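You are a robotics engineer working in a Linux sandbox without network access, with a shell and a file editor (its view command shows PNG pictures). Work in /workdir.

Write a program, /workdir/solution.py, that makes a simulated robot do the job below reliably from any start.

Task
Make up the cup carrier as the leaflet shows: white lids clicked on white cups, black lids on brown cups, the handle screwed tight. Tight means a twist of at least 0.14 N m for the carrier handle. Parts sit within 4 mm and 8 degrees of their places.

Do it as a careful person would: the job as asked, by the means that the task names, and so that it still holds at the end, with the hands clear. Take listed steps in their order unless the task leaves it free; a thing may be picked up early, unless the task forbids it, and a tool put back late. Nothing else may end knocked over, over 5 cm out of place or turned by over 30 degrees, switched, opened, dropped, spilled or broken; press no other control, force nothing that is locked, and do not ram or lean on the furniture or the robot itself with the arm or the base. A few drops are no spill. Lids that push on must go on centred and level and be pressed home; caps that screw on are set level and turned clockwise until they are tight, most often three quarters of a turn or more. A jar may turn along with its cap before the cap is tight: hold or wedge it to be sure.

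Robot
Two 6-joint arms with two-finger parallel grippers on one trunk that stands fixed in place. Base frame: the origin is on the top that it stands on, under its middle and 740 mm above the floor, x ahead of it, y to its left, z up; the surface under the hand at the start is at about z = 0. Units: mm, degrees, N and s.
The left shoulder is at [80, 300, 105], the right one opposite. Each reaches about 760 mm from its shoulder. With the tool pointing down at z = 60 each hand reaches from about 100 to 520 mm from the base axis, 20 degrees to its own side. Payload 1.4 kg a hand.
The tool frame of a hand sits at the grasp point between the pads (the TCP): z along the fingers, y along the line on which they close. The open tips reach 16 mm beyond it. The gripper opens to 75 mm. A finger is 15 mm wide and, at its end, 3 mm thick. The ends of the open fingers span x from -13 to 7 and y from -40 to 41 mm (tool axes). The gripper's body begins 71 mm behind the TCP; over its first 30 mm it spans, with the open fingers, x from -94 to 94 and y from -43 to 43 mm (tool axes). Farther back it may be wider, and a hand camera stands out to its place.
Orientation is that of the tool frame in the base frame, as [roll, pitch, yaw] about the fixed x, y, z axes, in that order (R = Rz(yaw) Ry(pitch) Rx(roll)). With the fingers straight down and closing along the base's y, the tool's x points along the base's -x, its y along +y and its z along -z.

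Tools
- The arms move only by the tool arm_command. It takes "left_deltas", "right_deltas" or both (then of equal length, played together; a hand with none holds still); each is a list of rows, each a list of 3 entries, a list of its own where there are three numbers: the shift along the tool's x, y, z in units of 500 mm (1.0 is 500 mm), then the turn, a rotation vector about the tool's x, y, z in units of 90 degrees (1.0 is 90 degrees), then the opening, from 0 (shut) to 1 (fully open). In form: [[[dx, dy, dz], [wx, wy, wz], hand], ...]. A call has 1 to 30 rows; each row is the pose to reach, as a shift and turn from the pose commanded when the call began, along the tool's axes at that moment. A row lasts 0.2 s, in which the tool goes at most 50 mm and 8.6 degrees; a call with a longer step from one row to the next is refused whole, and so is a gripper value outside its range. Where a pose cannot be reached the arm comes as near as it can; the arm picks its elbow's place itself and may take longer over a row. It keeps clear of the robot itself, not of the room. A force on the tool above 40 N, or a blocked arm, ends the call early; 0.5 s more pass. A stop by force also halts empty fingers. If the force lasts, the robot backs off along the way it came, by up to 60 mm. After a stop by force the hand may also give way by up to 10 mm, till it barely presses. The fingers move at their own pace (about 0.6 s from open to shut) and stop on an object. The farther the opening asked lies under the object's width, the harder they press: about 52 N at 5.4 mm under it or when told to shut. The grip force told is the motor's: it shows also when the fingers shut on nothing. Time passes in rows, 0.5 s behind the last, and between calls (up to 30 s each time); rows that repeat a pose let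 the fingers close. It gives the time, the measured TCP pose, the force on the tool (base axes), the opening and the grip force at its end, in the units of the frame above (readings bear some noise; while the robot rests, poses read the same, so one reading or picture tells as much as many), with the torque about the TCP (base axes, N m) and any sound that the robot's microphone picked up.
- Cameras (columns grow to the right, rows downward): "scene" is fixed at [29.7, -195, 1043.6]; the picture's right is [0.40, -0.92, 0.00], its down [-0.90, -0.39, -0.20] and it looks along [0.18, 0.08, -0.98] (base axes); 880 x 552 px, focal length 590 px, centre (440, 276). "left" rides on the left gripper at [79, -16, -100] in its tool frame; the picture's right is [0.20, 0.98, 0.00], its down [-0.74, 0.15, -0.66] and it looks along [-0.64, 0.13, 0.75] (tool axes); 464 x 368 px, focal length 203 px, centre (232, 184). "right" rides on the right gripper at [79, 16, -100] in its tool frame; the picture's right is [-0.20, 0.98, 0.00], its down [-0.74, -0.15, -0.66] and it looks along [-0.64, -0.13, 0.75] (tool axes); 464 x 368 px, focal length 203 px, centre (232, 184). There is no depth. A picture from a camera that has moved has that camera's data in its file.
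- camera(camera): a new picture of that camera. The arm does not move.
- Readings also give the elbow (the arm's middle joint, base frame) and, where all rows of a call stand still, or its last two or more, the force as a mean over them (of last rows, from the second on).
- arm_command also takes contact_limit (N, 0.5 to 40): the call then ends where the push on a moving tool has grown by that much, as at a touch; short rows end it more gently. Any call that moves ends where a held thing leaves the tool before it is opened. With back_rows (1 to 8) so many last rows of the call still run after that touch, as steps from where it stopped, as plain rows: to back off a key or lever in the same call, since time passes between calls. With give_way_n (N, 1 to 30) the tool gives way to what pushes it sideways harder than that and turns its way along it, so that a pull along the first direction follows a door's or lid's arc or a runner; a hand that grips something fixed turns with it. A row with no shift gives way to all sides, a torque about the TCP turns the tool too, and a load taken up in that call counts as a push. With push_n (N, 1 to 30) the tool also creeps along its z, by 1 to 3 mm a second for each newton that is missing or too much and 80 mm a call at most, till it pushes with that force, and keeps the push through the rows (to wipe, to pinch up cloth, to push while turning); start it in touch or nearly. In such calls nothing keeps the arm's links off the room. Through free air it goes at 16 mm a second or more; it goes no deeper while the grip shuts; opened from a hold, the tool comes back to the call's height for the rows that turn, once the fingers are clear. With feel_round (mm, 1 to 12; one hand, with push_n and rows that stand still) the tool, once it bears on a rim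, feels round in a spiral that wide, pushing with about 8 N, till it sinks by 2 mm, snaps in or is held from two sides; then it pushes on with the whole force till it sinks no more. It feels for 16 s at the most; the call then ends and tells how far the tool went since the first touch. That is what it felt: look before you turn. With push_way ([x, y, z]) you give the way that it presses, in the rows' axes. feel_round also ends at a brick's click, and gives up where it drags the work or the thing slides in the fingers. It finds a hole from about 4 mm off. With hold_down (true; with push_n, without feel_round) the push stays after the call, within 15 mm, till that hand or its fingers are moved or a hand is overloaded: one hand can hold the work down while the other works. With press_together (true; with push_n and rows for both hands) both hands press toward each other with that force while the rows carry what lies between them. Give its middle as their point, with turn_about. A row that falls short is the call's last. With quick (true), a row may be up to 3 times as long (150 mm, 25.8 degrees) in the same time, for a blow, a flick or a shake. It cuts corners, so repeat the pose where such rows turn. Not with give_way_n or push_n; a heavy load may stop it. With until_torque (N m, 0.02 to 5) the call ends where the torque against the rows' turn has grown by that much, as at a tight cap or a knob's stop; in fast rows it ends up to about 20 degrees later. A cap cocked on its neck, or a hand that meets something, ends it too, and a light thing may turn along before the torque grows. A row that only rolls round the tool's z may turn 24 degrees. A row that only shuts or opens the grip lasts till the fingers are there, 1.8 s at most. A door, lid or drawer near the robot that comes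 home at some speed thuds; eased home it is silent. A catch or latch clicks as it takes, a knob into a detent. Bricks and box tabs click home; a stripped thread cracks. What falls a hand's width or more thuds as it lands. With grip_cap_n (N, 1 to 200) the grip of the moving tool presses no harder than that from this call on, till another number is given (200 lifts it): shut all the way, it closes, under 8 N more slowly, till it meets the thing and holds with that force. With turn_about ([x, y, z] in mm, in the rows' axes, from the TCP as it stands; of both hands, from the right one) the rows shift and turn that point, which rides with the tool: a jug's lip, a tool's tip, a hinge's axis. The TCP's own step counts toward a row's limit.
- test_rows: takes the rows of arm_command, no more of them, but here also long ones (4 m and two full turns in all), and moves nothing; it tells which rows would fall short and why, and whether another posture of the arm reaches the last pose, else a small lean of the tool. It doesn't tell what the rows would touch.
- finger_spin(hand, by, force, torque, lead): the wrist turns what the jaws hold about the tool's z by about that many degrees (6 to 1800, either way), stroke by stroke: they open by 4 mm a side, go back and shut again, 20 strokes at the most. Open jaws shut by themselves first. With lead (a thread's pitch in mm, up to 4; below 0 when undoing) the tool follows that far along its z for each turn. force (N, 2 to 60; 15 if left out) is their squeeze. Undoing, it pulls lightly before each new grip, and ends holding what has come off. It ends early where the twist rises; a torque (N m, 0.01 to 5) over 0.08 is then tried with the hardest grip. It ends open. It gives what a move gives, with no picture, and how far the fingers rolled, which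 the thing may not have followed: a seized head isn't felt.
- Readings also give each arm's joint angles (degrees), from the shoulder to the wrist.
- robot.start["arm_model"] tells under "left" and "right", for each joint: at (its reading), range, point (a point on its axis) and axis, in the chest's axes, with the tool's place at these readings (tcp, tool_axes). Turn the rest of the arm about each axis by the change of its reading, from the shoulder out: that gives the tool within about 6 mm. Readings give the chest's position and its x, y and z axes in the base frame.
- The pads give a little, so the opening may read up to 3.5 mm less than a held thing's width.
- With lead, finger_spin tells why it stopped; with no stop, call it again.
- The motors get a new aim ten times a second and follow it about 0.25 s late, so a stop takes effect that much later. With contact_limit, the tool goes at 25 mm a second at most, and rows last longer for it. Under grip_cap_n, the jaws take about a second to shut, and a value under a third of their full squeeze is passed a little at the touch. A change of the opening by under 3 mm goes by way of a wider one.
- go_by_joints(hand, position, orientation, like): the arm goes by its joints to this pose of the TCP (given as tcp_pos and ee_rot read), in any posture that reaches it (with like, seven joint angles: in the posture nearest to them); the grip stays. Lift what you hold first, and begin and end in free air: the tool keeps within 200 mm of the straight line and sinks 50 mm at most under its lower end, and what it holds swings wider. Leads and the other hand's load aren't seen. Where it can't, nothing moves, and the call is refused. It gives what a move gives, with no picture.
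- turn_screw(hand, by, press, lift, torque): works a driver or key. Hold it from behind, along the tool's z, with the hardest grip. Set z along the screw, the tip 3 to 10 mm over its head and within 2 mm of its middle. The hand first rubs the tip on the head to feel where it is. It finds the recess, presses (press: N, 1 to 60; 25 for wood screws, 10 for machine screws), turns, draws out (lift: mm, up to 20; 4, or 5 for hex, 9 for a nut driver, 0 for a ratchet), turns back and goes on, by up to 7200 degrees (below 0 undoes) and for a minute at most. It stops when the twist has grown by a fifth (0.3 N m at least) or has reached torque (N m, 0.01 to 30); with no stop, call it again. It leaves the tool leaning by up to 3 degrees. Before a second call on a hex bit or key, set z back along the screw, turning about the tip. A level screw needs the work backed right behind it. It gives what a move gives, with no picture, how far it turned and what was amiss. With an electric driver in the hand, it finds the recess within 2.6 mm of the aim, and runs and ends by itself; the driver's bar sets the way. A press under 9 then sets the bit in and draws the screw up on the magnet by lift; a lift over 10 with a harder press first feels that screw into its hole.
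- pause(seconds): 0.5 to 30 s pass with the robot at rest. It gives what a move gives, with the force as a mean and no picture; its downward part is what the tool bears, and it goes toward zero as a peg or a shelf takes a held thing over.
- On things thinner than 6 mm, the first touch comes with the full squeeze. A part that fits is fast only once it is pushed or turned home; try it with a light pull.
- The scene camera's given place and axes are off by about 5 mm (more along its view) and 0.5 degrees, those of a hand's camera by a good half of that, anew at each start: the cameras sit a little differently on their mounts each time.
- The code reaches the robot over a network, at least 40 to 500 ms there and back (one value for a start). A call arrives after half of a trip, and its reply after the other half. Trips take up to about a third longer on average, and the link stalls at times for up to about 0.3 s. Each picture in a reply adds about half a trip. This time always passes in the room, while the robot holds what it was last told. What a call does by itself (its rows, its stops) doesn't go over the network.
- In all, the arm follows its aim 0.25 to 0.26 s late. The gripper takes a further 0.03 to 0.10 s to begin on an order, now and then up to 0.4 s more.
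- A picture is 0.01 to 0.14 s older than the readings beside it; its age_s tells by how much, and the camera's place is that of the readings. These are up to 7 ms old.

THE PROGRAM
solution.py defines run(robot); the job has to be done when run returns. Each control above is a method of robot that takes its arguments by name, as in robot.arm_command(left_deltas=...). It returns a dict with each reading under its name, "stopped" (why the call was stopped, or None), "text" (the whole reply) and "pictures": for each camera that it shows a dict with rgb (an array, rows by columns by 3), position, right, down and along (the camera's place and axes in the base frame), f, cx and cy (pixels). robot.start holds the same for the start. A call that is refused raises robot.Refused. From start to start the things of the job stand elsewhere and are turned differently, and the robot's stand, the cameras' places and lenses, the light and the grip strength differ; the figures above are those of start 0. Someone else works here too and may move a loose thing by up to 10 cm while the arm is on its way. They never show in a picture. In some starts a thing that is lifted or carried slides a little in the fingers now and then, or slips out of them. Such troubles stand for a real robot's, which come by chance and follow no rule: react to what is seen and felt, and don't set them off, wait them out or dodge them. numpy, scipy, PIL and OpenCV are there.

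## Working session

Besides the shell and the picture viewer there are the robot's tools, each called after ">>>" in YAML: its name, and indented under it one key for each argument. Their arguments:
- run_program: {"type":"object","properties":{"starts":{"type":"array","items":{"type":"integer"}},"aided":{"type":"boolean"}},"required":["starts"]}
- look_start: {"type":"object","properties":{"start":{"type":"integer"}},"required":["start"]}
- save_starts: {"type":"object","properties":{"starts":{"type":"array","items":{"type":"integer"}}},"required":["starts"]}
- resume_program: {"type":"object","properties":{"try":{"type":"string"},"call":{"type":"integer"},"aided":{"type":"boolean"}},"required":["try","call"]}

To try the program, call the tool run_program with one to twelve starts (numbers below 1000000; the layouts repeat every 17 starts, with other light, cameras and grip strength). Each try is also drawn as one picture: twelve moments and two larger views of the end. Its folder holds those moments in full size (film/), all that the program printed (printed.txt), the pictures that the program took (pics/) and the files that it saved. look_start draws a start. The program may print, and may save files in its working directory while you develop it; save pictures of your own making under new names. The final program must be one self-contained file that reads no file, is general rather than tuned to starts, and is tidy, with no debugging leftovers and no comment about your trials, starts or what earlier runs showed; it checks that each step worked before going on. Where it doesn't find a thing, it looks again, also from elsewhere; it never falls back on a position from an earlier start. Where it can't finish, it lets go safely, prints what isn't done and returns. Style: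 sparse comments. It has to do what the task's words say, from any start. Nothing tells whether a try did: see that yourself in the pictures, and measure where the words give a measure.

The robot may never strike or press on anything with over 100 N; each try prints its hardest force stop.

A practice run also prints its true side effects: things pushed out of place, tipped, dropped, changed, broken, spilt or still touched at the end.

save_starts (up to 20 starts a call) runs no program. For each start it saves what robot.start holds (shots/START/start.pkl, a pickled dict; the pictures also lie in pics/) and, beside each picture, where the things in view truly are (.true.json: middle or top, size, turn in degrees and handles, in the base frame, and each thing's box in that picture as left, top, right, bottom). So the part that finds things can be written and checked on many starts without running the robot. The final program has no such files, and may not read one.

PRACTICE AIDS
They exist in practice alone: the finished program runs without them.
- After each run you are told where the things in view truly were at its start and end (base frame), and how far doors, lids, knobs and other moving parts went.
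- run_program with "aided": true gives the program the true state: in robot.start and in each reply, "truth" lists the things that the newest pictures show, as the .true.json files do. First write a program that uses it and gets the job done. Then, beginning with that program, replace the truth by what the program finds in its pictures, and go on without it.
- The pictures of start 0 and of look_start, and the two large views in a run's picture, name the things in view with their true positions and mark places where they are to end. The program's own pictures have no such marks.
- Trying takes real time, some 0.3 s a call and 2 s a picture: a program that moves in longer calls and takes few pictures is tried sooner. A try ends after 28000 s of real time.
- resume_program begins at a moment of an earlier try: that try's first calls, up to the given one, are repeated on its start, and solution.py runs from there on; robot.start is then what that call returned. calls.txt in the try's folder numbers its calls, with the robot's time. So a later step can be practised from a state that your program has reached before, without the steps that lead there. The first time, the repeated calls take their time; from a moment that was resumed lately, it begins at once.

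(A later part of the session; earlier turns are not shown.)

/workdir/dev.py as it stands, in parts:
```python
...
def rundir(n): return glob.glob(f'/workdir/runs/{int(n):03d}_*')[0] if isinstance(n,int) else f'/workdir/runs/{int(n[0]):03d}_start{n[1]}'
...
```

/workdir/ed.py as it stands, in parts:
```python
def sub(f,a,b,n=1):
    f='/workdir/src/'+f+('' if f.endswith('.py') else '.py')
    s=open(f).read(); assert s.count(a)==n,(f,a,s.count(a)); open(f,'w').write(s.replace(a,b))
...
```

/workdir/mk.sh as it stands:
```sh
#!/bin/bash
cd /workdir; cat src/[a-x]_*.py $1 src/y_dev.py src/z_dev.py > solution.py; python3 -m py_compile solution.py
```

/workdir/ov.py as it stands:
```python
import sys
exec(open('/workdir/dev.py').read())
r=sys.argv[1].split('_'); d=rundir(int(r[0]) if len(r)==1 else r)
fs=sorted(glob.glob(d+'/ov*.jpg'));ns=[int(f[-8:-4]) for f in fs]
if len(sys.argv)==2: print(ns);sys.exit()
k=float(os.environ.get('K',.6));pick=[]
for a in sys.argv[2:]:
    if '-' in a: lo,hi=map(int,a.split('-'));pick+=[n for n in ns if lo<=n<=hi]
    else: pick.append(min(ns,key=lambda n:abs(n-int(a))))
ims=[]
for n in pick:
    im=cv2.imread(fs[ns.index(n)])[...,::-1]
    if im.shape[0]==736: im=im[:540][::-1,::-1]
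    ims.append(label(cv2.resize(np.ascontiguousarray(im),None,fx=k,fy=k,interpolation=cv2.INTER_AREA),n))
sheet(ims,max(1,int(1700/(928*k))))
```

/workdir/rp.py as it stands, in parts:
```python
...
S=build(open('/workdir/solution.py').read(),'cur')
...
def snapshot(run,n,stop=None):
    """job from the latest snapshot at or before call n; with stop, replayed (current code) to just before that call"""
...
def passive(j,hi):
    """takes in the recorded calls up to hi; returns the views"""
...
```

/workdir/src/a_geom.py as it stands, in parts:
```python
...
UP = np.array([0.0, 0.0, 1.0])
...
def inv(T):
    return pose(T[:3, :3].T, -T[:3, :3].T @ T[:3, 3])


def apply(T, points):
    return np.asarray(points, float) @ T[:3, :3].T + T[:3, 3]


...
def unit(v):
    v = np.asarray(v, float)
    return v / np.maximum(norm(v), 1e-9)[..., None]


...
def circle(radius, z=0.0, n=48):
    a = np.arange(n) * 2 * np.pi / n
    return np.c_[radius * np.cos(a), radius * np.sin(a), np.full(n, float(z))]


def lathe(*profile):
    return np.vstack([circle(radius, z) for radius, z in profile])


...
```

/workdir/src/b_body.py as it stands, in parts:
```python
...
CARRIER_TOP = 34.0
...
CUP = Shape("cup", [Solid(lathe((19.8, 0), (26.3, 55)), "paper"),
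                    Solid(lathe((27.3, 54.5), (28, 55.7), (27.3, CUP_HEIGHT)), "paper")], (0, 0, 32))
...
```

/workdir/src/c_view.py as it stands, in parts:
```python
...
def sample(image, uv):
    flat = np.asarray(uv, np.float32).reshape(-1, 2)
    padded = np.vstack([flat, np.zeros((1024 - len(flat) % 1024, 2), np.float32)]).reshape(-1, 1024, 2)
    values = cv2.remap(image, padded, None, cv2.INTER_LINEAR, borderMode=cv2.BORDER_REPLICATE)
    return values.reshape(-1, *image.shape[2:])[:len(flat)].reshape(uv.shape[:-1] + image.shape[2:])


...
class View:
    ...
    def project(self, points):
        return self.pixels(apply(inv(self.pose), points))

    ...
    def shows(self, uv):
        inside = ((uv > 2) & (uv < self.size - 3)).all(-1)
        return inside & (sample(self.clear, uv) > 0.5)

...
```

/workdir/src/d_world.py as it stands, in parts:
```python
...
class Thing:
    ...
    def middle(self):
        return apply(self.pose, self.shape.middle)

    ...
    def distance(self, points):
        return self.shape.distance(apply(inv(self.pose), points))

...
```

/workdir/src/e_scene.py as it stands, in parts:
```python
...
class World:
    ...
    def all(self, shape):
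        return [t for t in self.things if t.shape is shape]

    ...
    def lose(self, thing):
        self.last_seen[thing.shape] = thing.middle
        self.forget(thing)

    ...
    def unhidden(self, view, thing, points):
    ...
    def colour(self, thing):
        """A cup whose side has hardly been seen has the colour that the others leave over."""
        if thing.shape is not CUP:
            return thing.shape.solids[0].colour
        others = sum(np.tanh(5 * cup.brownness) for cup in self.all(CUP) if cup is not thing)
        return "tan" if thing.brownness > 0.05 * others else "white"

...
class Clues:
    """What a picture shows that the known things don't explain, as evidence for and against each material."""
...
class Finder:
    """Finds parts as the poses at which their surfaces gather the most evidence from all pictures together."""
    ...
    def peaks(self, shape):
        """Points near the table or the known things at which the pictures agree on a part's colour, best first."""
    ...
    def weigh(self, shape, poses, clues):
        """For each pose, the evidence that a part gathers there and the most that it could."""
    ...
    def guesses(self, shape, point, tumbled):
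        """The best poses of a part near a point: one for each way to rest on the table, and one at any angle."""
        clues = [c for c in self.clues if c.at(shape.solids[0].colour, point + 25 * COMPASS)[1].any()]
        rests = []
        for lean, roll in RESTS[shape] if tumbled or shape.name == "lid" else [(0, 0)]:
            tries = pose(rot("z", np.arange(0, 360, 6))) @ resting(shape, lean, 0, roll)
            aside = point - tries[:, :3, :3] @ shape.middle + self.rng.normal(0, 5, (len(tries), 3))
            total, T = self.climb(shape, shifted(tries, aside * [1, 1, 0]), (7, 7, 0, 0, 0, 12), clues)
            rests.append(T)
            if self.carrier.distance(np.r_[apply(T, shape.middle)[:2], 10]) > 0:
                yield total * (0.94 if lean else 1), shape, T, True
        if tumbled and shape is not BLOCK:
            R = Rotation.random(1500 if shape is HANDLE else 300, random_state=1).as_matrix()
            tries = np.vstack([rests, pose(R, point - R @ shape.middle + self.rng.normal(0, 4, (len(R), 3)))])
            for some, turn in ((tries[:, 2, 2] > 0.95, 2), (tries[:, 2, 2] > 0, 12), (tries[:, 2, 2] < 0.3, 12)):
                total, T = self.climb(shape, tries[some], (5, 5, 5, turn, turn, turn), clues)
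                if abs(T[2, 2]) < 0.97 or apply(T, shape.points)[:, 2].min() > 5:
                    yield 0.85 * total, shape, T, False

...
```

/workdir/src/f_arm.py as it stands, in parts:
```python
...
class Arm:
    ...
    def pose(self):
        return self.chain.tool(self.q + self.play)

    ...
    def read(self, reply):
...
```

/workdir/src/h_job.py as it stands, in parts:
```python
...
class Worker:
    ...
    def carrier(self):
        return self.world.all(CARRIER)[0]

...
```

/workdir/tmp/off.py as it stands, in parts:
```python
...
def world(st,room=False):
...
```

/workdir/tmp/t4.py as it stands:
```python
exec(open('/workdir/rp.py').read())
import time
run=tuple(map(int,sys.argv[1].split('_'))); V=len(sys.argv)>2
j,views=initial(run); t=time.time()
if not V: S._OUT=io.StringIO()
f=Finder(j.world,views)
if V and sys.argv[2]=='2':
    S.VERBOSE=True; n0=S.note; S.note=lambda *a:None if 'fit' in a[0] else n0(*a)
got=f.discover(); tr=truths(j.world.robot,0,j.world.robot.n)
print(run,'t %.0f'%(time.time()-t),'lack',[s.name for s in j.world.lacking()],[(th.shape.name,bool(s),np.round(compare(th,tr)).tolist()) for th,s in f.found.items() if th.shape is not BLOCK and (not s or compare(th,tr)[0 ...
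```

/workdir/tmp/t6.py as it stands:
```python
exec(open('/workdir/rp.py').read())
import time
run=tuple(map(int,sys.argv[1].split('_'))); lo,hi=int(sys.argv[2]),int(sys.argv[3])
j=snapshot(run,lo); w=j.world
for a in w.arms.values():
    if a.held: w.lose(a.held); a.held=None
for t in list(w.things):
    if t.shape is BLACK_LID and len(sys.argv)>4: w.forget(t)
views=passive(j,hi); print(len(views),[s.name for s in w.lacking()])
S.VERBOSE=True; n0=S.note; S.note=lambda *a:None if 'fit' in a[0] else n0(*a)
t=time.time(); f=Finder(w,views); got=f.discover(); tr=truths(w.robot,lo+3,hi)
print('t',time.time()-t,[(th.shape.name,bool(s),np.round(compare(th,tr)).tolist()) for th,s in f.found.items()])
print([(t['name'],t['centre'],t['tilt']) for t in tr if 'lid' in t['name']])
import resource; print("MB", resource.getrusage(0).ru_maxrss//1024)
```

```bash
cd /workdir; cat src/c_view.py; cat src/b_body.py | head -120
```

```text
# ---------------------------------------------------------------- pictures

def ramp(x, start, end):
    return np.clip((x - start) / (end - start), 0, 1)


def sample(image, uv):
    flat = np.asarray(uv, np.float32).reshape(-1, 2)
    padded = np.vstack([flat, np.zeros((1024 - len(flat) % 1024, 2), np.float32)]).reshape(-1, 1024, 2)
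    values = cv2.remap(image, padded, None, cv2.INTER_LINEAR, borderMode=cv2.BORDER_REPLICATE)
    return values.reshape(-1, *image.shape[2:])[:len(flat)].reshape(uv.shape[:-1] + image.shape[2:])


def table_colour(rgb):
    """The commonest green of a picture, or None if it shows too little of the table."""
    logs = np.log(rgb + 6)
    green = (2 * logs[..., 1] - logs[..., 0] - logs[..., 2] > 0.26) & (rgb[..., 1] > 45) \
        & (rgb[..., 1] > rgb[..., 0]) & (rgb[..., 1] > rgb[..., 2])
    return np.median(rgb[green], axis=0) if green.mean() > 0.04 else None


def colour_maps(rgb, table):
    """How much each pixel looks like each material, with the table as the white balance."""
    logs = np.log(rgb + 6) - np.log(table + 6)
    red, blue = logs[..., 0] - logs[..., 1], logs[..., 2] - logs[..., 1]
    light = rgb[..., 1] / table[1]
    green = ramp(np.hypot(red, blue), 0.17, 0.09) * ramp(light, 0.15, 0.3)
    brown = ramp(red - blue, 0.17, 0.32) * (1 - green)
    grey = (1 - green) * (1 - brown)
    maps = {"table": green, "thing": 1 - green, "brown": brown, "white": grey * ramp(light, 0.28, 0.48),
            "black": (1 - 0.7 * brown) * np.maximum((1 - green) * ramp(light, 0.6, 0.35), ramp(light, 0.42, 0.28)),
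            "tan": brown * ramp(light, 0.4, 0.65), "paper": (1 - green) * ramp(light + 0.08 * brown, 0.25, 0.5),
            "steel": np.full_like(green, 0.6)}
    # Dark things look thinner than they are.
    return {name: cv2.dilate(m.astype(np.float32), None, iterations=int(name in ("black", "brown")))
            for name, m in maps.items()}


class View:
    def __init__(self, picture, last_table):
        raw = np.asarray(picture["rgb"], np.float32)
        rgb = cv2.GaussianBlur(raw, (0, 0), 0.6)
        self.rgb = rgb.astype(np.uint8)  # dev
        self.linear = cv2.GaussianBlur((raw / 255) ** 2.2, (0, 0), 0.6)
        self.f = picture["f"]
        self.centre = np.array([picture["cx"], picture["cy"]]) - 0.5
        self.size = np.array(raw.shape[1::-1])
        axes = np.array([picture["right"], picture["down"], picture["along"]], float).T
        self.given = pose(Rotation.from_matrix(axes).as_matrix(), picture["position"])
        self.pose = self.given
        self.table = table_colour(rgb)
        if self.table is None:
            self.table = last_table
        self.maps = colour_maps(rgb, self.table)
        self.clear = np.ones(raw.shape[:2], np.float32)

    def pixels(self, in_camera):
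        return self.centre + self.f * in_camera[..., :2] / np.maximum(in_camera[..., 2:], 1.0)

    def project(self, points):
        return self.pixels(apply(inv(self.pose), points))

    def rays(self, uv):
        return np.c_[(uv - self.centre) / self.f, np.ones(len(uv))]

    def on_plane(self, uv, z):
        rays = self.rays(uv) @ self.pose[:3, :3].T
        return self.pose[:3, 3] + rays * (z - self.pose[2, 3]) / np.minimum(rays[..., 2:], -1e-3)

    def slopes(self, points, normals):
        """How points move along these normals in the picture for a small motion of space."""
        p = apply(inv(self.pose), points)
        along = np.c_[normals, -(normals * p[:, :2]).sum(1) / p[:, 2]] * self.f / p[:, 2:] @ self.pose[:3, :3].T
        return np.c_[along, np.cross(points, along)]

    def shows(self, uv):
        inside = ((uv > 2) & (uv < self.size - 3)).all(-1)
        return inside & (sample(self.clear, uv) > 0.5)

    def paint(self, image, points, value):
        """Fills the patch that the hull of these points covers."""
        p = apply(inv(self.pose), points)
        ahead, behind = p[p[:, 2] > 15], p[p[:, 2] <= 15]
        if len(ahead) and len(behind):
            a, b = ahead[:, None], behind[None]
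            ahead = np.vstack([ahead, (a + (b - a) * (a[..., 2:] - 15) / (a - b)[..., 2:]).reshape(-1, 3)])
        if len(ahead):
            cv2.fillConvexPoly(image, cv2.convexHull(self.pixels(ahead).round().astype(np.int32)), value)

    def outline(self, shape, T):
        """Points of a shape (in its own frame) on the edges that it shows, their outward normals, their colours."""
        to_camera = inv(self.pose) @ T
        solids = [s for s in shape.solids if s.colour and apply(to_camera, s.points)[:, 2].min() > 10]
        corners = [self.pixels(apply(to_camera, s.points)) for s in solids]
        hulls = [cv2.convexHull(uv.astype(np.float32), returnPoints=False)[:, 0] for uv in corners]
        sides = [uv[np.roll(h, -1)] - uv[h] for uv, h in zip(corners, hulls)]
        outward = [unit(d[:, ::-1] * [1, -1]) for d in sides]
        parts = [(np.zeros((0, 3)), np.zeros((0, 2)), np.full(0, ""))]
        for k, (solid, hull) in enumerate(zip(solids, hulls)):
            run = np.r_[0, np.cumsum(norm(sides[k]))]
            at = np.arange(1, run[-1], max(2.0, run[-1] / 130))
            i = np.searchsorted(run, at) - 1
            share = ((at - run[i]) / (run[i + 1] - run[i]))[:, None]
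            points = solid.points[hull[i]] * (1 - share) + solid.points[np.roll(hull, -1)[i]] * share
            uv = self.pixels(apply(to_camera, points))
            free = np.ones(len(uv), bool)
            for j in set(range(len(solids))) - {k}:
                free &= (uv @ outward[j].T - (corners[j][hulls[j]] * outward[j]).sum(1)).max(1) > 0
            parts.append((points[free], outward[k][i][free], np.full(free.sum(), solid.colour)))
        for middle, radius, side, colour in shape.rings:
            points = circle(radius) + middle
            p = apply(to_camera, points)
            if p[:, 2].min() > 10:
                uv = self.pixels(p)
                along = unit(np.roll(uv, -1, 0) - np.roll(uv, 1, 0))
                parts.append((points, side * along[:, ::-1] * [-1, 1], np.full(len(uv), colour)))
        return [np.concatenate(column) for column in zip(*parts)]

    def match(self, uv, normals, colours, reach):
        """The shift in the picture at which an outline fits best, and how well (0 to 1)."""
        gap = np.clip(np.ptp(uv, axis=0).max() / 30, 1.5, 2.5)
        steps = np.arange(-int(reach / gap), int(reach / gap) + 1) * gap
        shifts = np.stack(np.meshgrid(steps, steps), -1).reshape(-1, 1, 2)
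        scores = []
        for colour in set(colours) - {"steel"}:
            k = np.flatnonzero(colours == colour)[::1 + len(uv) // 120]
            inner, outer = (sample(self.maps[colour], uv[k] + d * normals[k] + shifts) for d in (-gap, gap))
            scores.append(np.where(self.shows(uv[k] + shifts), inner * (1 - outer), 0.25))
        if not scores:
            return np.zeros(2), 0.0
        scores = np.hstack(scores).mean(1)
        best = np.argmax(scores - 0.08 * norm(shifts[:, 0]) / max(reach, 1))
        return shifts[best, 0], scores[best]

    def edges(self, uv, normals, colours, reach):
        """Offsets along the normals at which patches of these colours end, and how distinct each is."""
        steps = np.arange(-reach - 2, reach + 2.1, 0.5)
        line = uv[:, None] + steps[:, None] * normals[:, None]
        rgb, inner = sample(self.linear, line), np.zeros(line.shape[:2])
        for colour in set(colours):
            inner[colours == colour] = sample(self.maps[colour], line[colours == colour])
        slope = norm(rgb[:, 2:] - rgb[:, :-2])[:, 2:-2]
        mid = slope[:, 1:-1]
        contrast = mid / (norm(rgb[:, 4:-4]) + 0.02)
        fit = (0.1 + inner[:, 1:-7]) * (1.25 - inner[:, 7:-1])
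        peak = (mid >= slope[:, :-2]) & (mid > slope[:, 2:])
        strength = peak * fit * contrast / (contrast + 0.15)
        best = np.argmax(strength * np.exp(-0.5 * (steps[4:-4] / reach) ** 2), axis=1)
        rows = np.arange(len(uv))
        before, at, after = (slope[rows, best + k] for k in range(3))
        fine = np.clip(0.5 * (after - before) / np.maximum(2 * at - before - after, 1e-6), -1, 1)
        return steps[4:-4][best] + 0.5 * fine, strength[rows, best]


# ---------------------------------------------------------------- shapes

COMPASS = unit(np.vstack([circle(1, z, 12) for z in (-1, 0, 1)]))


class Solid:
    """A convex piece of a thing."""

    def __init__(self, points, colour=None):
        self.points, self.colour = np.asarray(points, float), colour
        self.middle = (self.points.min(0) + self.points.max(0)) / 2
        self.radius = norm(self.points - self.middle).max()
        faces = ConvexHull(self.points[::4] if len(self.points) > 90 else self.points).equations[:, :3]
        self.normals = unit(np.unique(np.vstack([faces, COMPASS]).round(2), axis=0))
        self.offsets = (self.points @ self.normals.T).max(0)

    def distance(self, p):
        return (p @ self.normals.T - self.offsets).max(-1)

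    def entry(self, eye, points, margin=0.0):
        """How far along the lines from the eye to these points it is met, as a share; infinity if not at all."""
        start = self.normals @ eye - self.offsets - margin
        rate = (points - eye) @ self.normals.T
        t = -start / np.where(np.abs(rate) < 1e-9, 1e-9, rate)
        first = np.where(rate < 0, t, 0).max(1)
        return np.where(first < np.where(rate >= 0, t, 1).min(1), first, np.inf)

    def skin(self):
        """Evenly spread points of the surface, and their outward normals scaled by the area that each stands for."""
        step = np.clip(np.ptp(self.points, axis=0).min() / 3, 4, 8)
        points = self.middle + step * (np.mgrid[-12:12, -12:12, -12:12].reshape(3, -1).T + 0.45)
        points = points[np.abs(self.distance(points)) < step / 2]
        normals = self.normals[(points @ self.normals.T - self.offsets).argmax(1)]
        return points - normals * self.distance(points)[:, None], normals * step ** 2


class Shape:
    """Solids, painted rings (middle, radius, side, colour) and the point by which it is spotted."""

    def __init__(self, name, solids, middle, rings=(), noise=0.5):
        self.name, self.solids, self.rings, self.noise = name, solids, rings, noise
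        self.middle = np.array(middle, float)
        self.points = np.vstack([s.points for s in solids])
        self.body = np.vstack([self.points[::4], np.outer(np.linspace(0, 1, 7), self.middle)])
        self.skins = {colour: Solid(np.vstack([s.points for s in solids if s.colour == colour])).skin()
                      for colour in {s.colour for s in solids} - {None}}

    def distance(self, p):
        return np.min([s.distance(p) for s in self.solids], axis=0)


CARRIER_TOP = 34.0
CARRIER_FLOOR = 6.0
STUD_TOP = 48.0
CUP_HEIGHT = 57.0
CUP_WIDTH = 54.0
BAR_HEIGHT = 100.0
WELLS = [(np.array([41.0 * x, 41.0 * y, 0.0]), "white" if x == y else "tan") for x in (1, -1) for y in (1, -1)]

CARRIER = Shape("carrier", [Solid(box((-82, 82), (-82, 82), (0, CARRIER_TOP)), "thing"),
                            Solid(lathe((2.5, CARRIER_TOP), (2.5, STUD_TOP)))], (0, 0, CARRIER_TOP),
                [(at + 34.4 * UP, radius, side, colour) for at, colour in WELLS
                 for radius, side in ((31.5, 1), (25.5, -1))], noise=0.2)
CUP = Shape("cup", [Solid(lathe((19.8, 0), (26.3, 55)), "paper"),
                    Solid(lathe((27.3, 54.5), (28, 55.7), (27.3, CUP_HEIGHT)), "paper")], (0, 0, 32))
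WHITE_LID, BLACK_LID = (Shape("lid", [Solid(lathe((29.9, 0), (29, 5.5)), colour),
                                      Solid(lathe((26.2, 5.5), (23.1, 16.8)), colour)], (0, 0, 7))
                        for colour in ("white", "black"))
HANDLE = Shape("handle", [Solid(lathe((8, -27.8), (9.9, -26), (9.9, 26), (8, 27.8))[:, ::-1] + BAR_HEIGHT * UP, "brown"),
                          Solid(lathe((4.9, 10), (4.9, 92)), "steel"),
                          Solid(lathe((6.9, 0), (6.9, 11.5)), "steel")], BAR_HEIGHT * UP)
BLOCK = Shape("block", [Solid(box((-27.8, 27.8), (-27.8, 27.8), (0, 15.6)), "brown"), Solid(lathe((2, 15), (2, 26)))], (0, 0, 10))
LEAFLET = Shape("leaflet", [Solid(np.vstack([box((-210, 210), (0, 193), [0]), box((-210, 210), [154], [265])]))],
                (0, 90, 100))
MAST = Shape("mast", [Solid(lathe((52, 0), (52, 50), (40, 110))),
                      Solid(np.vstack([circle(26, 80), circle(26, 545) - [163, 0, 0]])),
                      Solid(box((-190, -70), (-62, 62), (540, 705)))], (0, 0, 0))
ARM_FOOT = Shape("foot", [Solid(box((-38, 38), (-102, 102), (0, 20))), Solid(lathe((45, 0), (55, 140)))], (0, 0, 0))
EYE = Shape("camera", [Solid(box((-20, 20), (-20, 20), (-20, 20)))], (0, 0, 0))
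WALL = Shape("wall", [Solid(box((-1500, 1500), (0, 300), (0, 1500)))], (0, 0, 0))

FINGER_TIP = np.vstack([box((-5.7, 6.2), (0, 2.7), [15.6]), box((-29.2, 6.9), (0, 7.5), [-14.4])])
FINGER_ROOT = np.vstack([FINGER_TIP[4:], box([7], (0, 23), (-50, -68)), box([-95], (0, 23), (-50, -68))])
PALM = np.vstack([box((-92, 7), (-43, 43), (-61, -71)), box((-92, 7), (-43, 43), [-110])])
FINGER_BALLS = np.array([(x, y, z, r) for xs, y, z, r in (
    ((-2.5, 3.5), 1.5, 13.5, 2.5), ((-11, -4, 3.5), 2.2, 4, 3), ((-21, -9, 2.5), 3.2, -8, 4),
    ((-32, -16, 1), 5.5, -22, 6), ((-50, -34, -18, -2), 8.5, -38, 9),
    ((-85, -65, -45, -25, -5), 12, -57, 12)) for x in xs], float)
PALM_BALLS = np.array([(x, y, -76, 15) for x in (-80, -56, -32, -8) for y in (-28, 0, 28)]
                      + [(-44, 0, z, 31) for z in (-110, -140, -168)] + [(-82, 0, -92, 16)], float)
CAMERA_BALLS = np.array([(79, 16, -102, 19), (50, 12, -104, 8), (25, 9, -105, 8), (0, 6, -107, 8)], float)
LINK_BALLS = {
    3: np.array([(-52, 0, 74, 32), (-78, 0, 74, 32), (-35, 0, 35, 28), (0, 0, 0, 42)], float),
    2: np.array([(-60, 0, z, 36) for z in range(10, 240, 45)] + [(0, 0, 0, 45)], float),
    1: np.array([(0, 0, z, 36) for z in range(240, 50, -45)], float)}


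def both_fingers(part, opening):
    one = part + np.eye(part.shape[1])[1] * opening / 2
    return [one, one * (1 - 2 * np.eye(part.shape[1])[1])]


def moved(T, balls):
    centres = balls[:, :3] @ np.swapaxes(T[..., :3, :3], -1, -2) + T[..., None, :3, 3]
    return np.concatenate([centres, np.broadcast_to(balls[:, 3:], centres.shape[:-1] + (1,))], -1)
```

```bash
cd /workdir; cat ed.py; python3 - <<'E'
from ed import *
sub('e_scene','''            for some, turn in ((tries[:, 2, 2] > 0.95, 2), (tries[:, 2, 2] > 0, 12), (tries[:, 2, 2] < 0.3, 12)):
''','''            axes = tries[:, :3, 2]
            kinds = [(axes[:, 2] > 0.95, 2), (axes[:, 2] > 0, 12), (axes[:, 2] < 0.3, 12)]
            if shape is CUP and self.carrier.distance(point) < 35:
                # Against the carrier, colour says little about which way a brown cup lies.
                kinds += [(axes @ way > 0.85, 5) for way in circle(1, n=8)]
            for some, turn in kinds:
''')
E
./mk.sh; python3 tmp/t6.py 29_9 281 342 2>&1 | cut -c1-200 | tail -50
```

```text
def sub(f,a,b,n=1):
    f='/workdir/src/'+f+('' if f.endswith('.py') else '.py')
    s=open(f).read(); assert s.count(a)==n,(f,a,s.count(a)); open(f,'w').write(s.replace(a,b))
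def between(f,a,b,new):
    """replace from the start of a up to (not including) b; b=None: to the end"""
    f='/workdir/src/'+f+'.py'; s=open(f).read(); assert s.count(a)==1,(a,s.count(a)); i=s.index(a); j=len(s) if b is None else s.index(b,i+1)
    open(f,'w').write(s[:i]+new+s[j:])
25 ['cup']
[0]    cand cup [ 520.2 -753.8   32. ] 0 True 1296 0.21
[0]    cand cup [  84.8 -447.5   32. ] 0 True 582 0.15
[0]    cand cup [ -46.8 -291.5   32. ] 0 True 348 0.32
[0]      -> [ 357.4 -185.8   38.5] 0 hhmhmmmmmmmmhhhhhhhhhhhmh 0.45 False
[0]    cand cup [ 369.4 -187.4   46.8] 66 False 5290 0.16
[0]      -> [ 360.5 -186.4   54.8] 68 sssmsmhhmmmmmmhhhhhhhhhhh 0.52 False
[0]    cand cup [ 365.4 -184.8   51. ] 159 False 5070 0.19
[0]      -> [ 358.5 -182.7   56.7] 153 ssmmhsmhmhssmhhhhhhhhhhhh 0.57 False
[0]    cand cup [ 514.4 -755.3   24.2] 84 False 2353 0.34
[0]      -> [ 517.3 -756.1   23.7] 84 sssssmhmhhhhhhhhhhhhhhhhh 0.63 False
[0]    cand cup [ 515.3 -755.2   24.4] 82 False 2328 0.33
[0]      -> [ 517.1 -756.4   23.8] 84 sssssmhmhhhhhhhhhhhhhhhhh 0.63 False
[0]    cand cup [ 517.6 -756.8   24.4] 82 True 2083 0.31
[0]      -> [ 518.6 -754.6   24.4] 82 sssssshmhhhhhhhhhhhhhhhhh 0.64 False
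[0]    cand cup [ 526.  -761.4   25. ] 180 True 1724 0.24
[0]    cand cup [ 524.9 -760.3   32. ] 0 True 1553 0.24
[0]    cand cup [  84.8 -444.    28.9] 75 False 843 0.22
[0]    cand cup [  84.2 -444.7   25. ] 80 False 833 0.22
[0]    cand cup [  84.4 -446.    24.4] 82 True 744 0.2
[0]    cand cup [  72.5 -444.    25. ] 180 True 648 0.16
[0]    cand cup [  73.4 -434.    32. ] 0 True 538 0.15
[0]    cand cup [ -56.  -298.7   26. ] 72 False 475 0.36
[0]      -> [ -56.  -298.7   26. ] 72 hhhhhhhhhhhhhhhhhhhhhhhhh 0.7 False
[0]    cand cup [ -58.3 -291.1   32. ] 0 True 345 0.37
[0]    cand cup [ -52.3 -298.8   24.4] 82 True 350 0.27
[0]    cand cup [ -57.6 -303.5   25. ] 180 True 173 0.18
t 11.7141854763031 []
[('sip lid', [481.0, -131.0, 9.0], 0), ('sip lid', [558.0, -223.0, 9.0], 0), ('sip lid', [396.0, -9.0, 9.0], 0), ('sip lid', [413.0, -482.0, 9.0], 0)]
MB 603
```

```bash
cd /workdir; cat rp.py | head -60; cat > tmp/t8.py <<'E'
exec(open('/workdir/rp.py').read())
j=snapshot((29,9),281); w=j.world
for a in w.arms.values():
    if a.held: w.lose(a.held); a.held=None
views=passive(j,342); f=Finder(w,views); f.clues=[Clues(w,v) for v in views]
print(w.last_seen.get(CUP), [(t.shape.name,t.middle.round(),t.fitted) for t in w.things])
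import itertools
for p in itertools.islice(f.peaks(CUP),4):
    print('peak',p)
    for tot,sh,T,pl in f.guesses(CUP,p,True):
        a,b=np.ravel(f.weigh(CUP,T[None],f.clues)); print('  ',int(tot),apply(T,CUP.middle).round(),T[:3,2].round(2),pl,round(a/(b+1),2))
E
python3 tmp/t8.py 2>&1 | tail -50; K=.45 python3 ov.py 29_9 4 300-330
```

```text
# offline replay of a run with the code it ran with, then move the state into the current code
exec(open('/workdir/dev.py').read())
import types,io,copy
def build(text,name):
    m=types.ModuleType(name); sys.modules[name]=m
    text=text.replace("_OUT = open('notes.txt', 'w')","import sys; _OUT = sys.stdout").replace("SAVE = True","SAVE = False")
    exec(compile(text,name,'exec'),m.__dict__); return m
class Stop(BaseException): pass
class Replay:
    class Refused(Exception): pass
    def __init__(s,run,stop):
        s.L={n:(name,o) for n,name,kw,o in load(run) if not name.startswith('keep')}; s.n=0; s.stop=stop
        for p in shots(run): s.L[p['n']][1]['pictures'][p['cam']]=p
        s.start=s.L[0][1]
    def __getattr__(s,name):
        def g(**kw):
            s.n+=1
            if s.n>=s.stop: raise Stop
            if s.n not in s.L: raise s.Refused('refused')
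            assert s.L[s.n][0]==name,(s.n,name,s.L[s.n][0]); return s.L[s.n][1]
        return g
S=build(open('/workdir/solution.py').read(),'cur')
def state(run,stop):
    """job just before call `stop` (9999: at the end), in the current code"""
    f='/workdir/tmp/st_%s_%s_%d.pkl'%(*run,stop); r=Replay(run,stop)
    if not os.path.exists(f):
        m=build(open(rundir(run)+'/solution.py').read(),'old'); m._OUT=io.StringIO(); m.print=lambda *a,**k:None
        job=m.Job(r)
        try: job.do()
        except Stop: pass
        class P(pickle.Pickler):
            def persistent_id(s,o):
                if o is r: return 'robot'
                if isinstance(o,m.Shape): return next((k for k,v in m.__dict__.items() if v is o),None)
        P(open(f,'wb')).dump(job)
    class U(pickle.Unpickler):
        def persistent_load(s,k): return r if k=='robot' else getattr(S,k)
        def find_class(s,mod,n): return getattr(S,n) if mod=='old' else super().find_class(mod,n)
    r.n,r.stop=stop-1,99999
    return U(open(f,'rb')).load()
def snapshot(run,n,stop=None):
    """job from the latest snapshot at or before call n; with stop, replayed (current code) to just before that call"""
    f=max((f for f in glob.glob(rundir(run)+'/[sb]???[0-9]*.pkl') if int(f[-8:-4])<=n),key=lambda f:int(f[-8:-4])); r=Replay(run,stop or 99999); r.n=int(f[-8:-4])
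    class U(pickle.Unpickler):
        def persistent_load(s,k): return r if k=='robot' else getattr(S,k)
    job=U(open(f,'rb')).load(); job.world.__dict__.setdefault("last_seen",{})
    if stop:
        out,S._OUT=S._OUT,io.StringIO()
        try: job.step() if 'step' in f[-12:] else job.recover()
        except Stop: pass
        S._OUT=out; r.n,r.stop=stop-1,99999
    return job
def show(world,views,k=.6):
    ims=[]
    for v in views:
        im=S.overlay(world,v,2 if v.size[0]<500 else 1)
        if im.shape[0]==736: im=im[:540][::-1,::-1]
        ims.append(cv2.resize(np.ascontiguousarray(im),None,fx=k,fy=k,interpolation=cv2.INTER_AREA))
    sheet(ims,max(1,int(1700/(928*k))))
globals().update({k:v for k,v in S.__dict__.items() if k not in globals() and not k.startswith('_')})
[ 324.64 -152.1   150.64] [('carrier', array([ 301., -171.,   35.]), False), ('cup', array([305.,  39.,  32.]), False), ('lid', array([395.,  -6.,   7.]), False), ('lid', array([ 484., -131.,    7.]), False), ('lid', array([ 413., -480.,    7.]), False), ('lid', array([ 558., -220.,    7.]), False), ('block', array([ 548., -354.,   10.]), False), ('handle', array([ 487., -271.,  100.]), False), ('cup', array([ 317., -115.,   38.]), True), ('cup', array([ 286., -227.,   38.]), True)]
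peak [ -46. -278.   20.]
   348 [ -47. -292.   32.] [0. 0. 1.] True 0.32
   234 [ -82. -293.   25.] [ 0. -0. -1.] True 0.46
   313 [ -51. -306.   24.] [-0.81  0.58  0.14] True 0.3
   438 [ -77. -290.   36.] [-0.11 -0.23 -0.97] False 0.71
peak [ 368. -197.   70.]
   3863 [ 368. -191.   40.] [-0.04  0.02  1.  ] False 0.18
   4245 [ 371. -183.   44.] [-0.33 -0.35  0.88] False 0.19
   4139 [ 362. -186.   55.] [ 0.47  0.1  -0.88] False 0.18
peak [  89. -422.   40.]
   468 [  80. -444.   32.] [0. 0. 1.] True 0.15
   431 [  68. -439.   25.] [-0.  0. -1.] True 0.15
   596 [  82. -445.   24.] [-0.76  0.63  0.14] True 0.19
   707 [  91. -448.   34.] [-0.66  0.64  0.39] False 0.2
   723 [  90. -446.   33.] [-0.82  0.45 -0.35] False 0.21
peak [ 503. -755.   20.]
   1493 [ 524. -761.   32.] [0. 0. 1.] True 0.24
   1367 [ 524. -763.   25.] [ 0.  0. -1.] True 0.23
   1898 [ 519. -756.   24.] [-0.64 -0.76  0.14] True 0.3
   1988 [ 514. -755.   25.] [-0.71 -0.68  0.18] False 0.33
   1872 [ 510. -758.   27.] [-0.58 -0.81 -0.03] False 0.33
```

View /workdir/tmp/a.png

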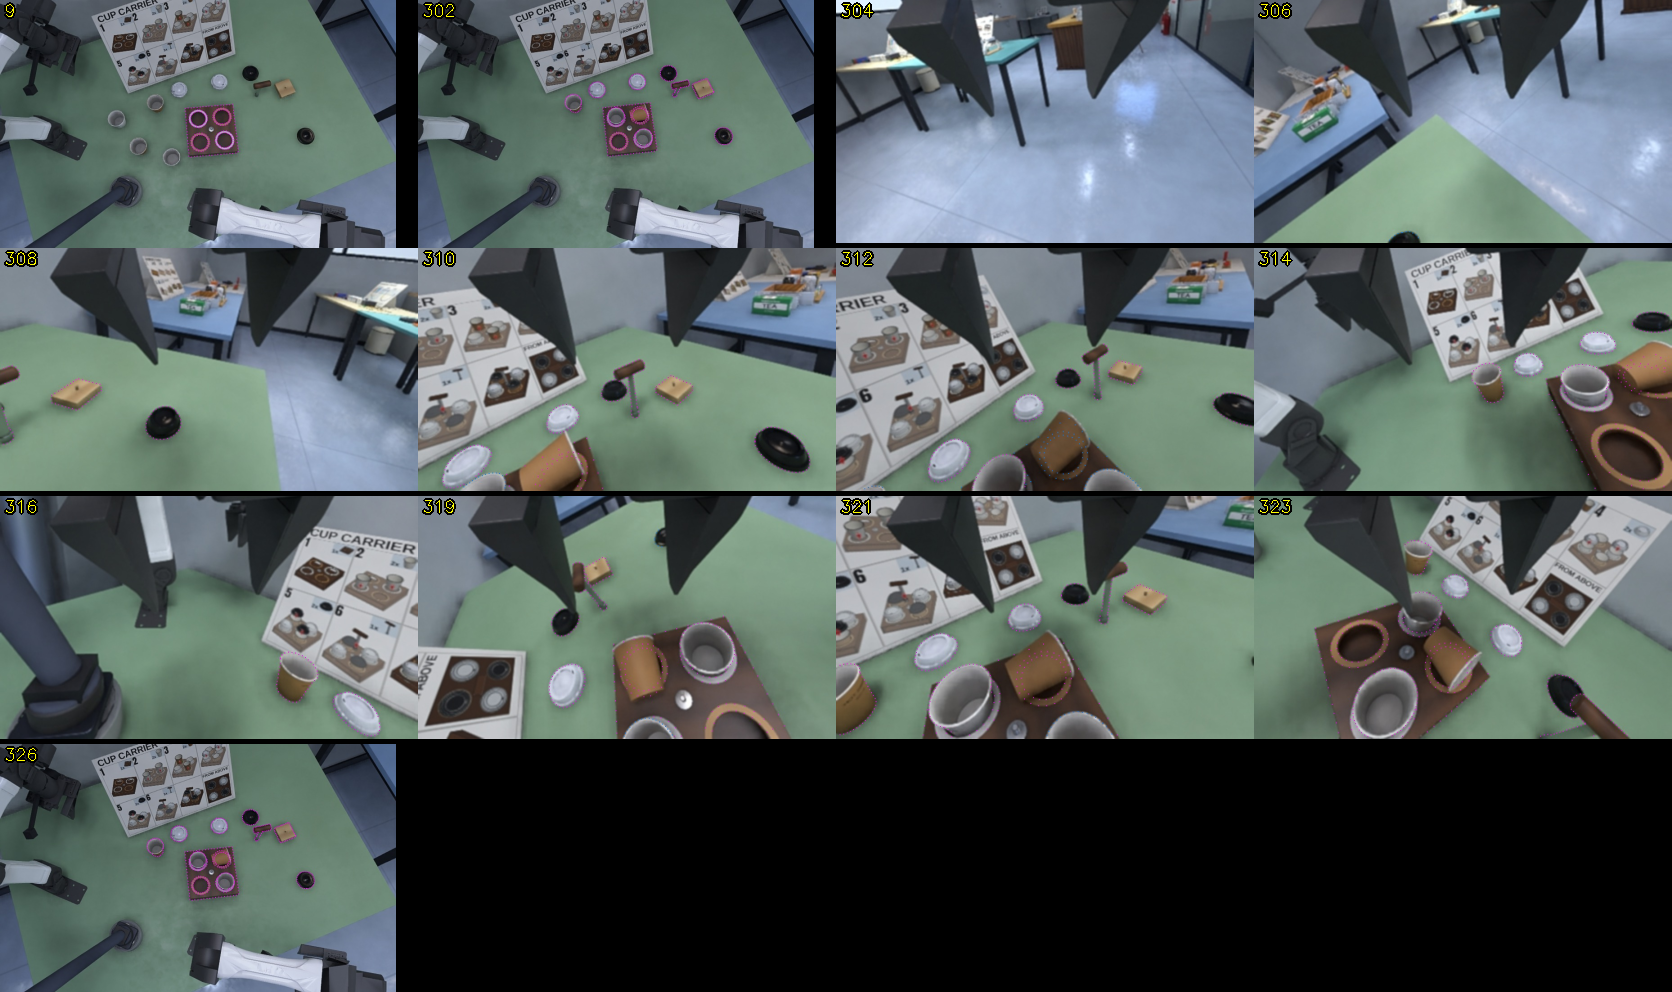

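```bash
cd /workdir; python3 - <<'E'
from ed import *
sub('e_scene','self.carrier.distance(point) < 35','self.carrier.distance(point) < 50')
E
./mk.sh; python3 tmp/t8.py 2>&1 | grep -A12 "peak . 368"; python3 tmp/t6.py 29_9 281 342 2>&1 | cut -c1-200 | grep -v "cand cup . *\(5\|8\|7\|-\)" | tail -40
```

```text
peak [ 368. -197.   70.]
   3863 [ 368. -191.   40.] [-0.04  0.02  1.  ] False 0.18
   4245 [ 371. -183.   44.] [-0.33 -0.35  0.88] False 0.19
   4139 [ 362. -186.   55.] [ 0.47  0.1  -0.88] False 0.18
   2752 [ 348. -195.   63.] [ 0.75  0.46 -0.47] False 0.11
   3448 [ 356. -191.   57.] [0.33 0.75 0.58] False 0.13
   3138 [ 362. -184.   51.] [-0.28  0.91 -0.31] False 0.12
   3179 [ 352. -186.   61.] [-0.91  0.26  0.32] False 0.11
   3908 [ 360. -186.   56.] [-0.66  0.67 -0.34] False 0.15
   3232 [ 362. -188.   55.] [-0.65 -0.38  0.65] False 0.14
   4490 [ 361. -185.   57.] [ 0.28 -0.84  0.47] False 0.17
   5058 [ 363. -185.   50.] [ 0.57 -0.79  0.22] False 0.18
peak [  89. -422.   40.]
25 ['cup']
[0]      -> [ 357.4 -185.8   38.5] 0 hhmhmmmmmmmmhhhhhhhhhhhmh 0.45 False
[0]    cand cup [ 362.2 -188.3   56.3] 72 False 5942 0.17
[0]      -> [ 356.4 -187.6   56.2] 70 smssmsmhsmmmmmhhhhhhhhhhh 0.55 False
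[0]    cand cup [ 359.6 -187.8   55.3] 71 False 5458 0.16
[0]      -> [ 357.  -184.7   57.9] 77 ssssshsssssssshhhhhhhhhhh 0.7 True
[0]    cand cup [ 369.4 -187.4   46.8] 66 False 5290 0.16
[0]      -> [ 360.5 -186.4   54.8] 68 sssmsmhhmmmmmmhhhhhhhhhhh 0.52 False
[0]    cand cup [ 365.4 -184.8   51. ] 159 False 5070 0.19
[0]      -> [ 358.5 -182.7   56.7] 153 ssmmhsmhmhssmhhhhhhhhhhhh 0.57 False
[0]    cand cup [ 359.6 -185.    53. ] 46 False 4972 0.15
[0]      -> [ 358.4 -183.    57.1] 44 sssssmhmmmmmmmhhhhhhhhhhh 0.42 False
[0]    cand cup [ 363.9 -182.1   51.6] 96 False 4538 0.15
[0]      -> [ 358.7 -180.9   56.6] 101 ssssmsmhhmmmmmhhhhhhhhhhh 0.52 False
[0]    cand cup [ 363.2 -185.3   55. ] 108 False 4523 0.15
[0]      -> [ 357.9 -183.    56.8] 112 sssshhmmsmmmmshhhhhhhhhhh 0.56 False
[0]    cand cup [ 368.2 -182.2   40.1] 133 False 4331 0.15
[0]      -> [ 369.6 -180.7   43.5] 132 sssmsmsmmsssmmhhhhhhhhhhh 0.54 False
[0]    cand cup [ 360.6 -185.2   52.7] 116 False 4269 0.13
[0]      -> [ 358.1 -185.7   55.3] 113 mssmmsmmhmmmmmhhhhhhhhhhh 0.47 False
[0]    cand cup [ 355.7 -188.7   55.2] 57 False 4055 0.14
[0]      -> [ 353.1 -184.7   46. ] 54 smmmhsmsmmmmmmhhhhhhhhhhh 0.45 False
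[0]    cand cup [ 359.6 -187.8   55.3] 71 False 5458 0.16
[0]      -> [ 357.  -184.7   57.9] 77 ssssshsssssssshhhhhhhhhhh 0.7 True
[0]   found cup [ 357.  -184.7   57.9] 77 False 0.15 sssssssssssss 0.7
[0]    cand cup [  68.6 -439.9   25. ] 180 True 543 0.16
t 16.824926614761353 [('cup', False, [2.0, -6.0])]
[('sip lid', [481.0, -131.0, 9.0], 0), ('sip lid', [558.0, -223.0, 9.0], 0), ('sip lid', [396.0, -9.0, 9.0], 0), ('sip lid', [413.0, -482.0, 9.0], 0)]
MB 600
```

```bash
cd /workdir; grep -n "def passive" -A22 dev.py rp.py | cut -c1-220; cat tmp/all4.sh; cat > tmp/t9.py <<'E'
exec(open('/workdir/rp.py').read())
S._OUT=io.StringIO()
deck = np.array([(x, y, CARRIER_TOP) for x in (-76, -41, 0, 41, 76) for y in (-76, -41, 0, 41, 76) if abs(x) != abs(y) or abs(x) == 76])
for run in [(30,s) for s in range(102,110)]+[(29,9),(26,20),(26,21),(26,24),(26,45)]:
    f=sorted(glob.glob(rundir(run)+'/step*.pkl'))[0]; n=int(f[-8:-4])
    j=snapshot(run,n); views=passive(j,n+14); c=j.carrier; out=[]; cups=[]
    for v in views:
        v.pose=v.eye.pose
        uv=v.project(apply(c.pose,deck)); s=v.shows(uv)
        if s.sum()>5: out.append(sample(v.maps['tan'],uv)[s].mean())
        for cup in j.world.all(CUP):
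            if j.world.colour(cup)=='tan':
                eye = apply(inv(cup.pose), v.pose[:3, 3]); wall = lathe((21.5, 22), (23, 35), (24, 44))
                facing = (unit(unit(wall * [1, 1, 0]) - 0.15 * UP) * unit(eye - wall)).sum(1) > 0.2
                k=facing & j.world.unhidden(v, cup, wall)
                if k.sum()>10: cups.append(sample(v.maps['tan'], v.project(apply(cup.pose, wall)))[k].mean())
    print(run,'deck',np.round(out,2),'cups',np.round(cups,2))
E
python3 tmp/t9.py 2>&1 | tail -20
```

```text
rp.py:79:def passive(j,hi):
rp.py-80-    """takes in the recorded calls up to hi; returns the views"""
rp.py-81-    r=j.world.robot; views=[]
rp.py-82-    while r.n<hi:
rp.py-83-        name,o=r.L.get(r.n+1,('',0))
rp.py-84-        if name=='camera': views.append(j.world.look(list(o['pictures'])[0]))
rp.py-85-        else:
rp.py-86-            r.n+=1
rp.py-87-            if name in('arm_command','go_by_joints'):
rp.py-88-                for a in j.world.arms.values(): a.read(o)
rp.py-89-    return views
rp.py-90-def truths(r,lo,hi):
rp.py-91-    out=[]
rp.py-92-    for n in range(hi,lo-1,-1):
rp.py-93-        for t in (r.L.get(n,(0,{}))[1].get('truth') or []) if r.L.get(n,('',))[0] in('camera','start') else []:
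rp.py-94-            if not any(t['name']==u['name'] and norm(np.subtract(t['centre'],u['centre']))<12 for u in out): out.append(t)
rp.py-95-    return out
rp.py-96-def compare(th,tr):
rp.py-97-    c=apply(th.pose,[0,0,{'handle':55,'cup':28.5,'lid':8.5,'block':13}.get(th.shape.name,24)])
rp.py-98-    t=min(tr,key=lambda x:norm(np.array(x['centre'])-c)+999*(not x['name'].endswith(th.shape.name)))
rp.py-99-    return norm(c-t['centre']),th.lean-t.get('tilt',0)
export OMP_NUM_THREADS=1 OPENBLAS_NUM_THREADS=1; ls /workdir/runs | grep -E "^${1:-01[5789]}" | grep -v 018_start12 | sed 's/^0//; s/start//' | xargs -P2 -n1 sh -c 'python3 /workdir/tmp/t4.py $0 2>&1 | tail -1'
(30, 102) deck [0.21 0.09 0.09 0.13] cups [0.39 0.36 0.29 0.17 0.14]
(30, 103) deck [0.24 0.12 0.14 0.15] cups [0.52 0.36 0.33]
(30, 104) deck [0.21 0.06 0.24] cups [0.02 0.4  0.09 0.43 0.11]
(30, 105) deck [0.18 0.08 0.01 0.1  0.15] cups [0.35]
(30, 106) deck [0.24 0.01 0.17 0.03] cups [0.38 0.37 0.34]
(30, 107) deck [0.17 0.1  0.1  0.06] cups [0.59 0.38 0.61]
(30, 108) deck [0.18 0.12 0.11] cups [0.61 0.53]
(30, 109) deck [0.14 0.   0.01 0.01 0.01 0.05] cups [0.06 0.19 0.22 0.24 0.21]
(29, 9) deck [0.21 0.05 0.1 ] cups [0.64 0.79 0.75 0.63 0.63]
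(26, 20) deck [0.1  0.07 0.03 0.04 0.06] cups [0.45]
(26, 21) deck [0.02 0.04 0.19 0.22 0.18] cups [0.29 0.26 0.52 0.13]
(26, 24) deck [0.14 0.1  0.07 0.08 0.14 0.22] cups [0.38 0.13 0.15 0.2  0.14 0.17 0.26 0.1 ]
(26, 45) deck [0.1  0.08 0.05 0.08] cups [0.25 0.38 0.27 0.03 0.25]
```

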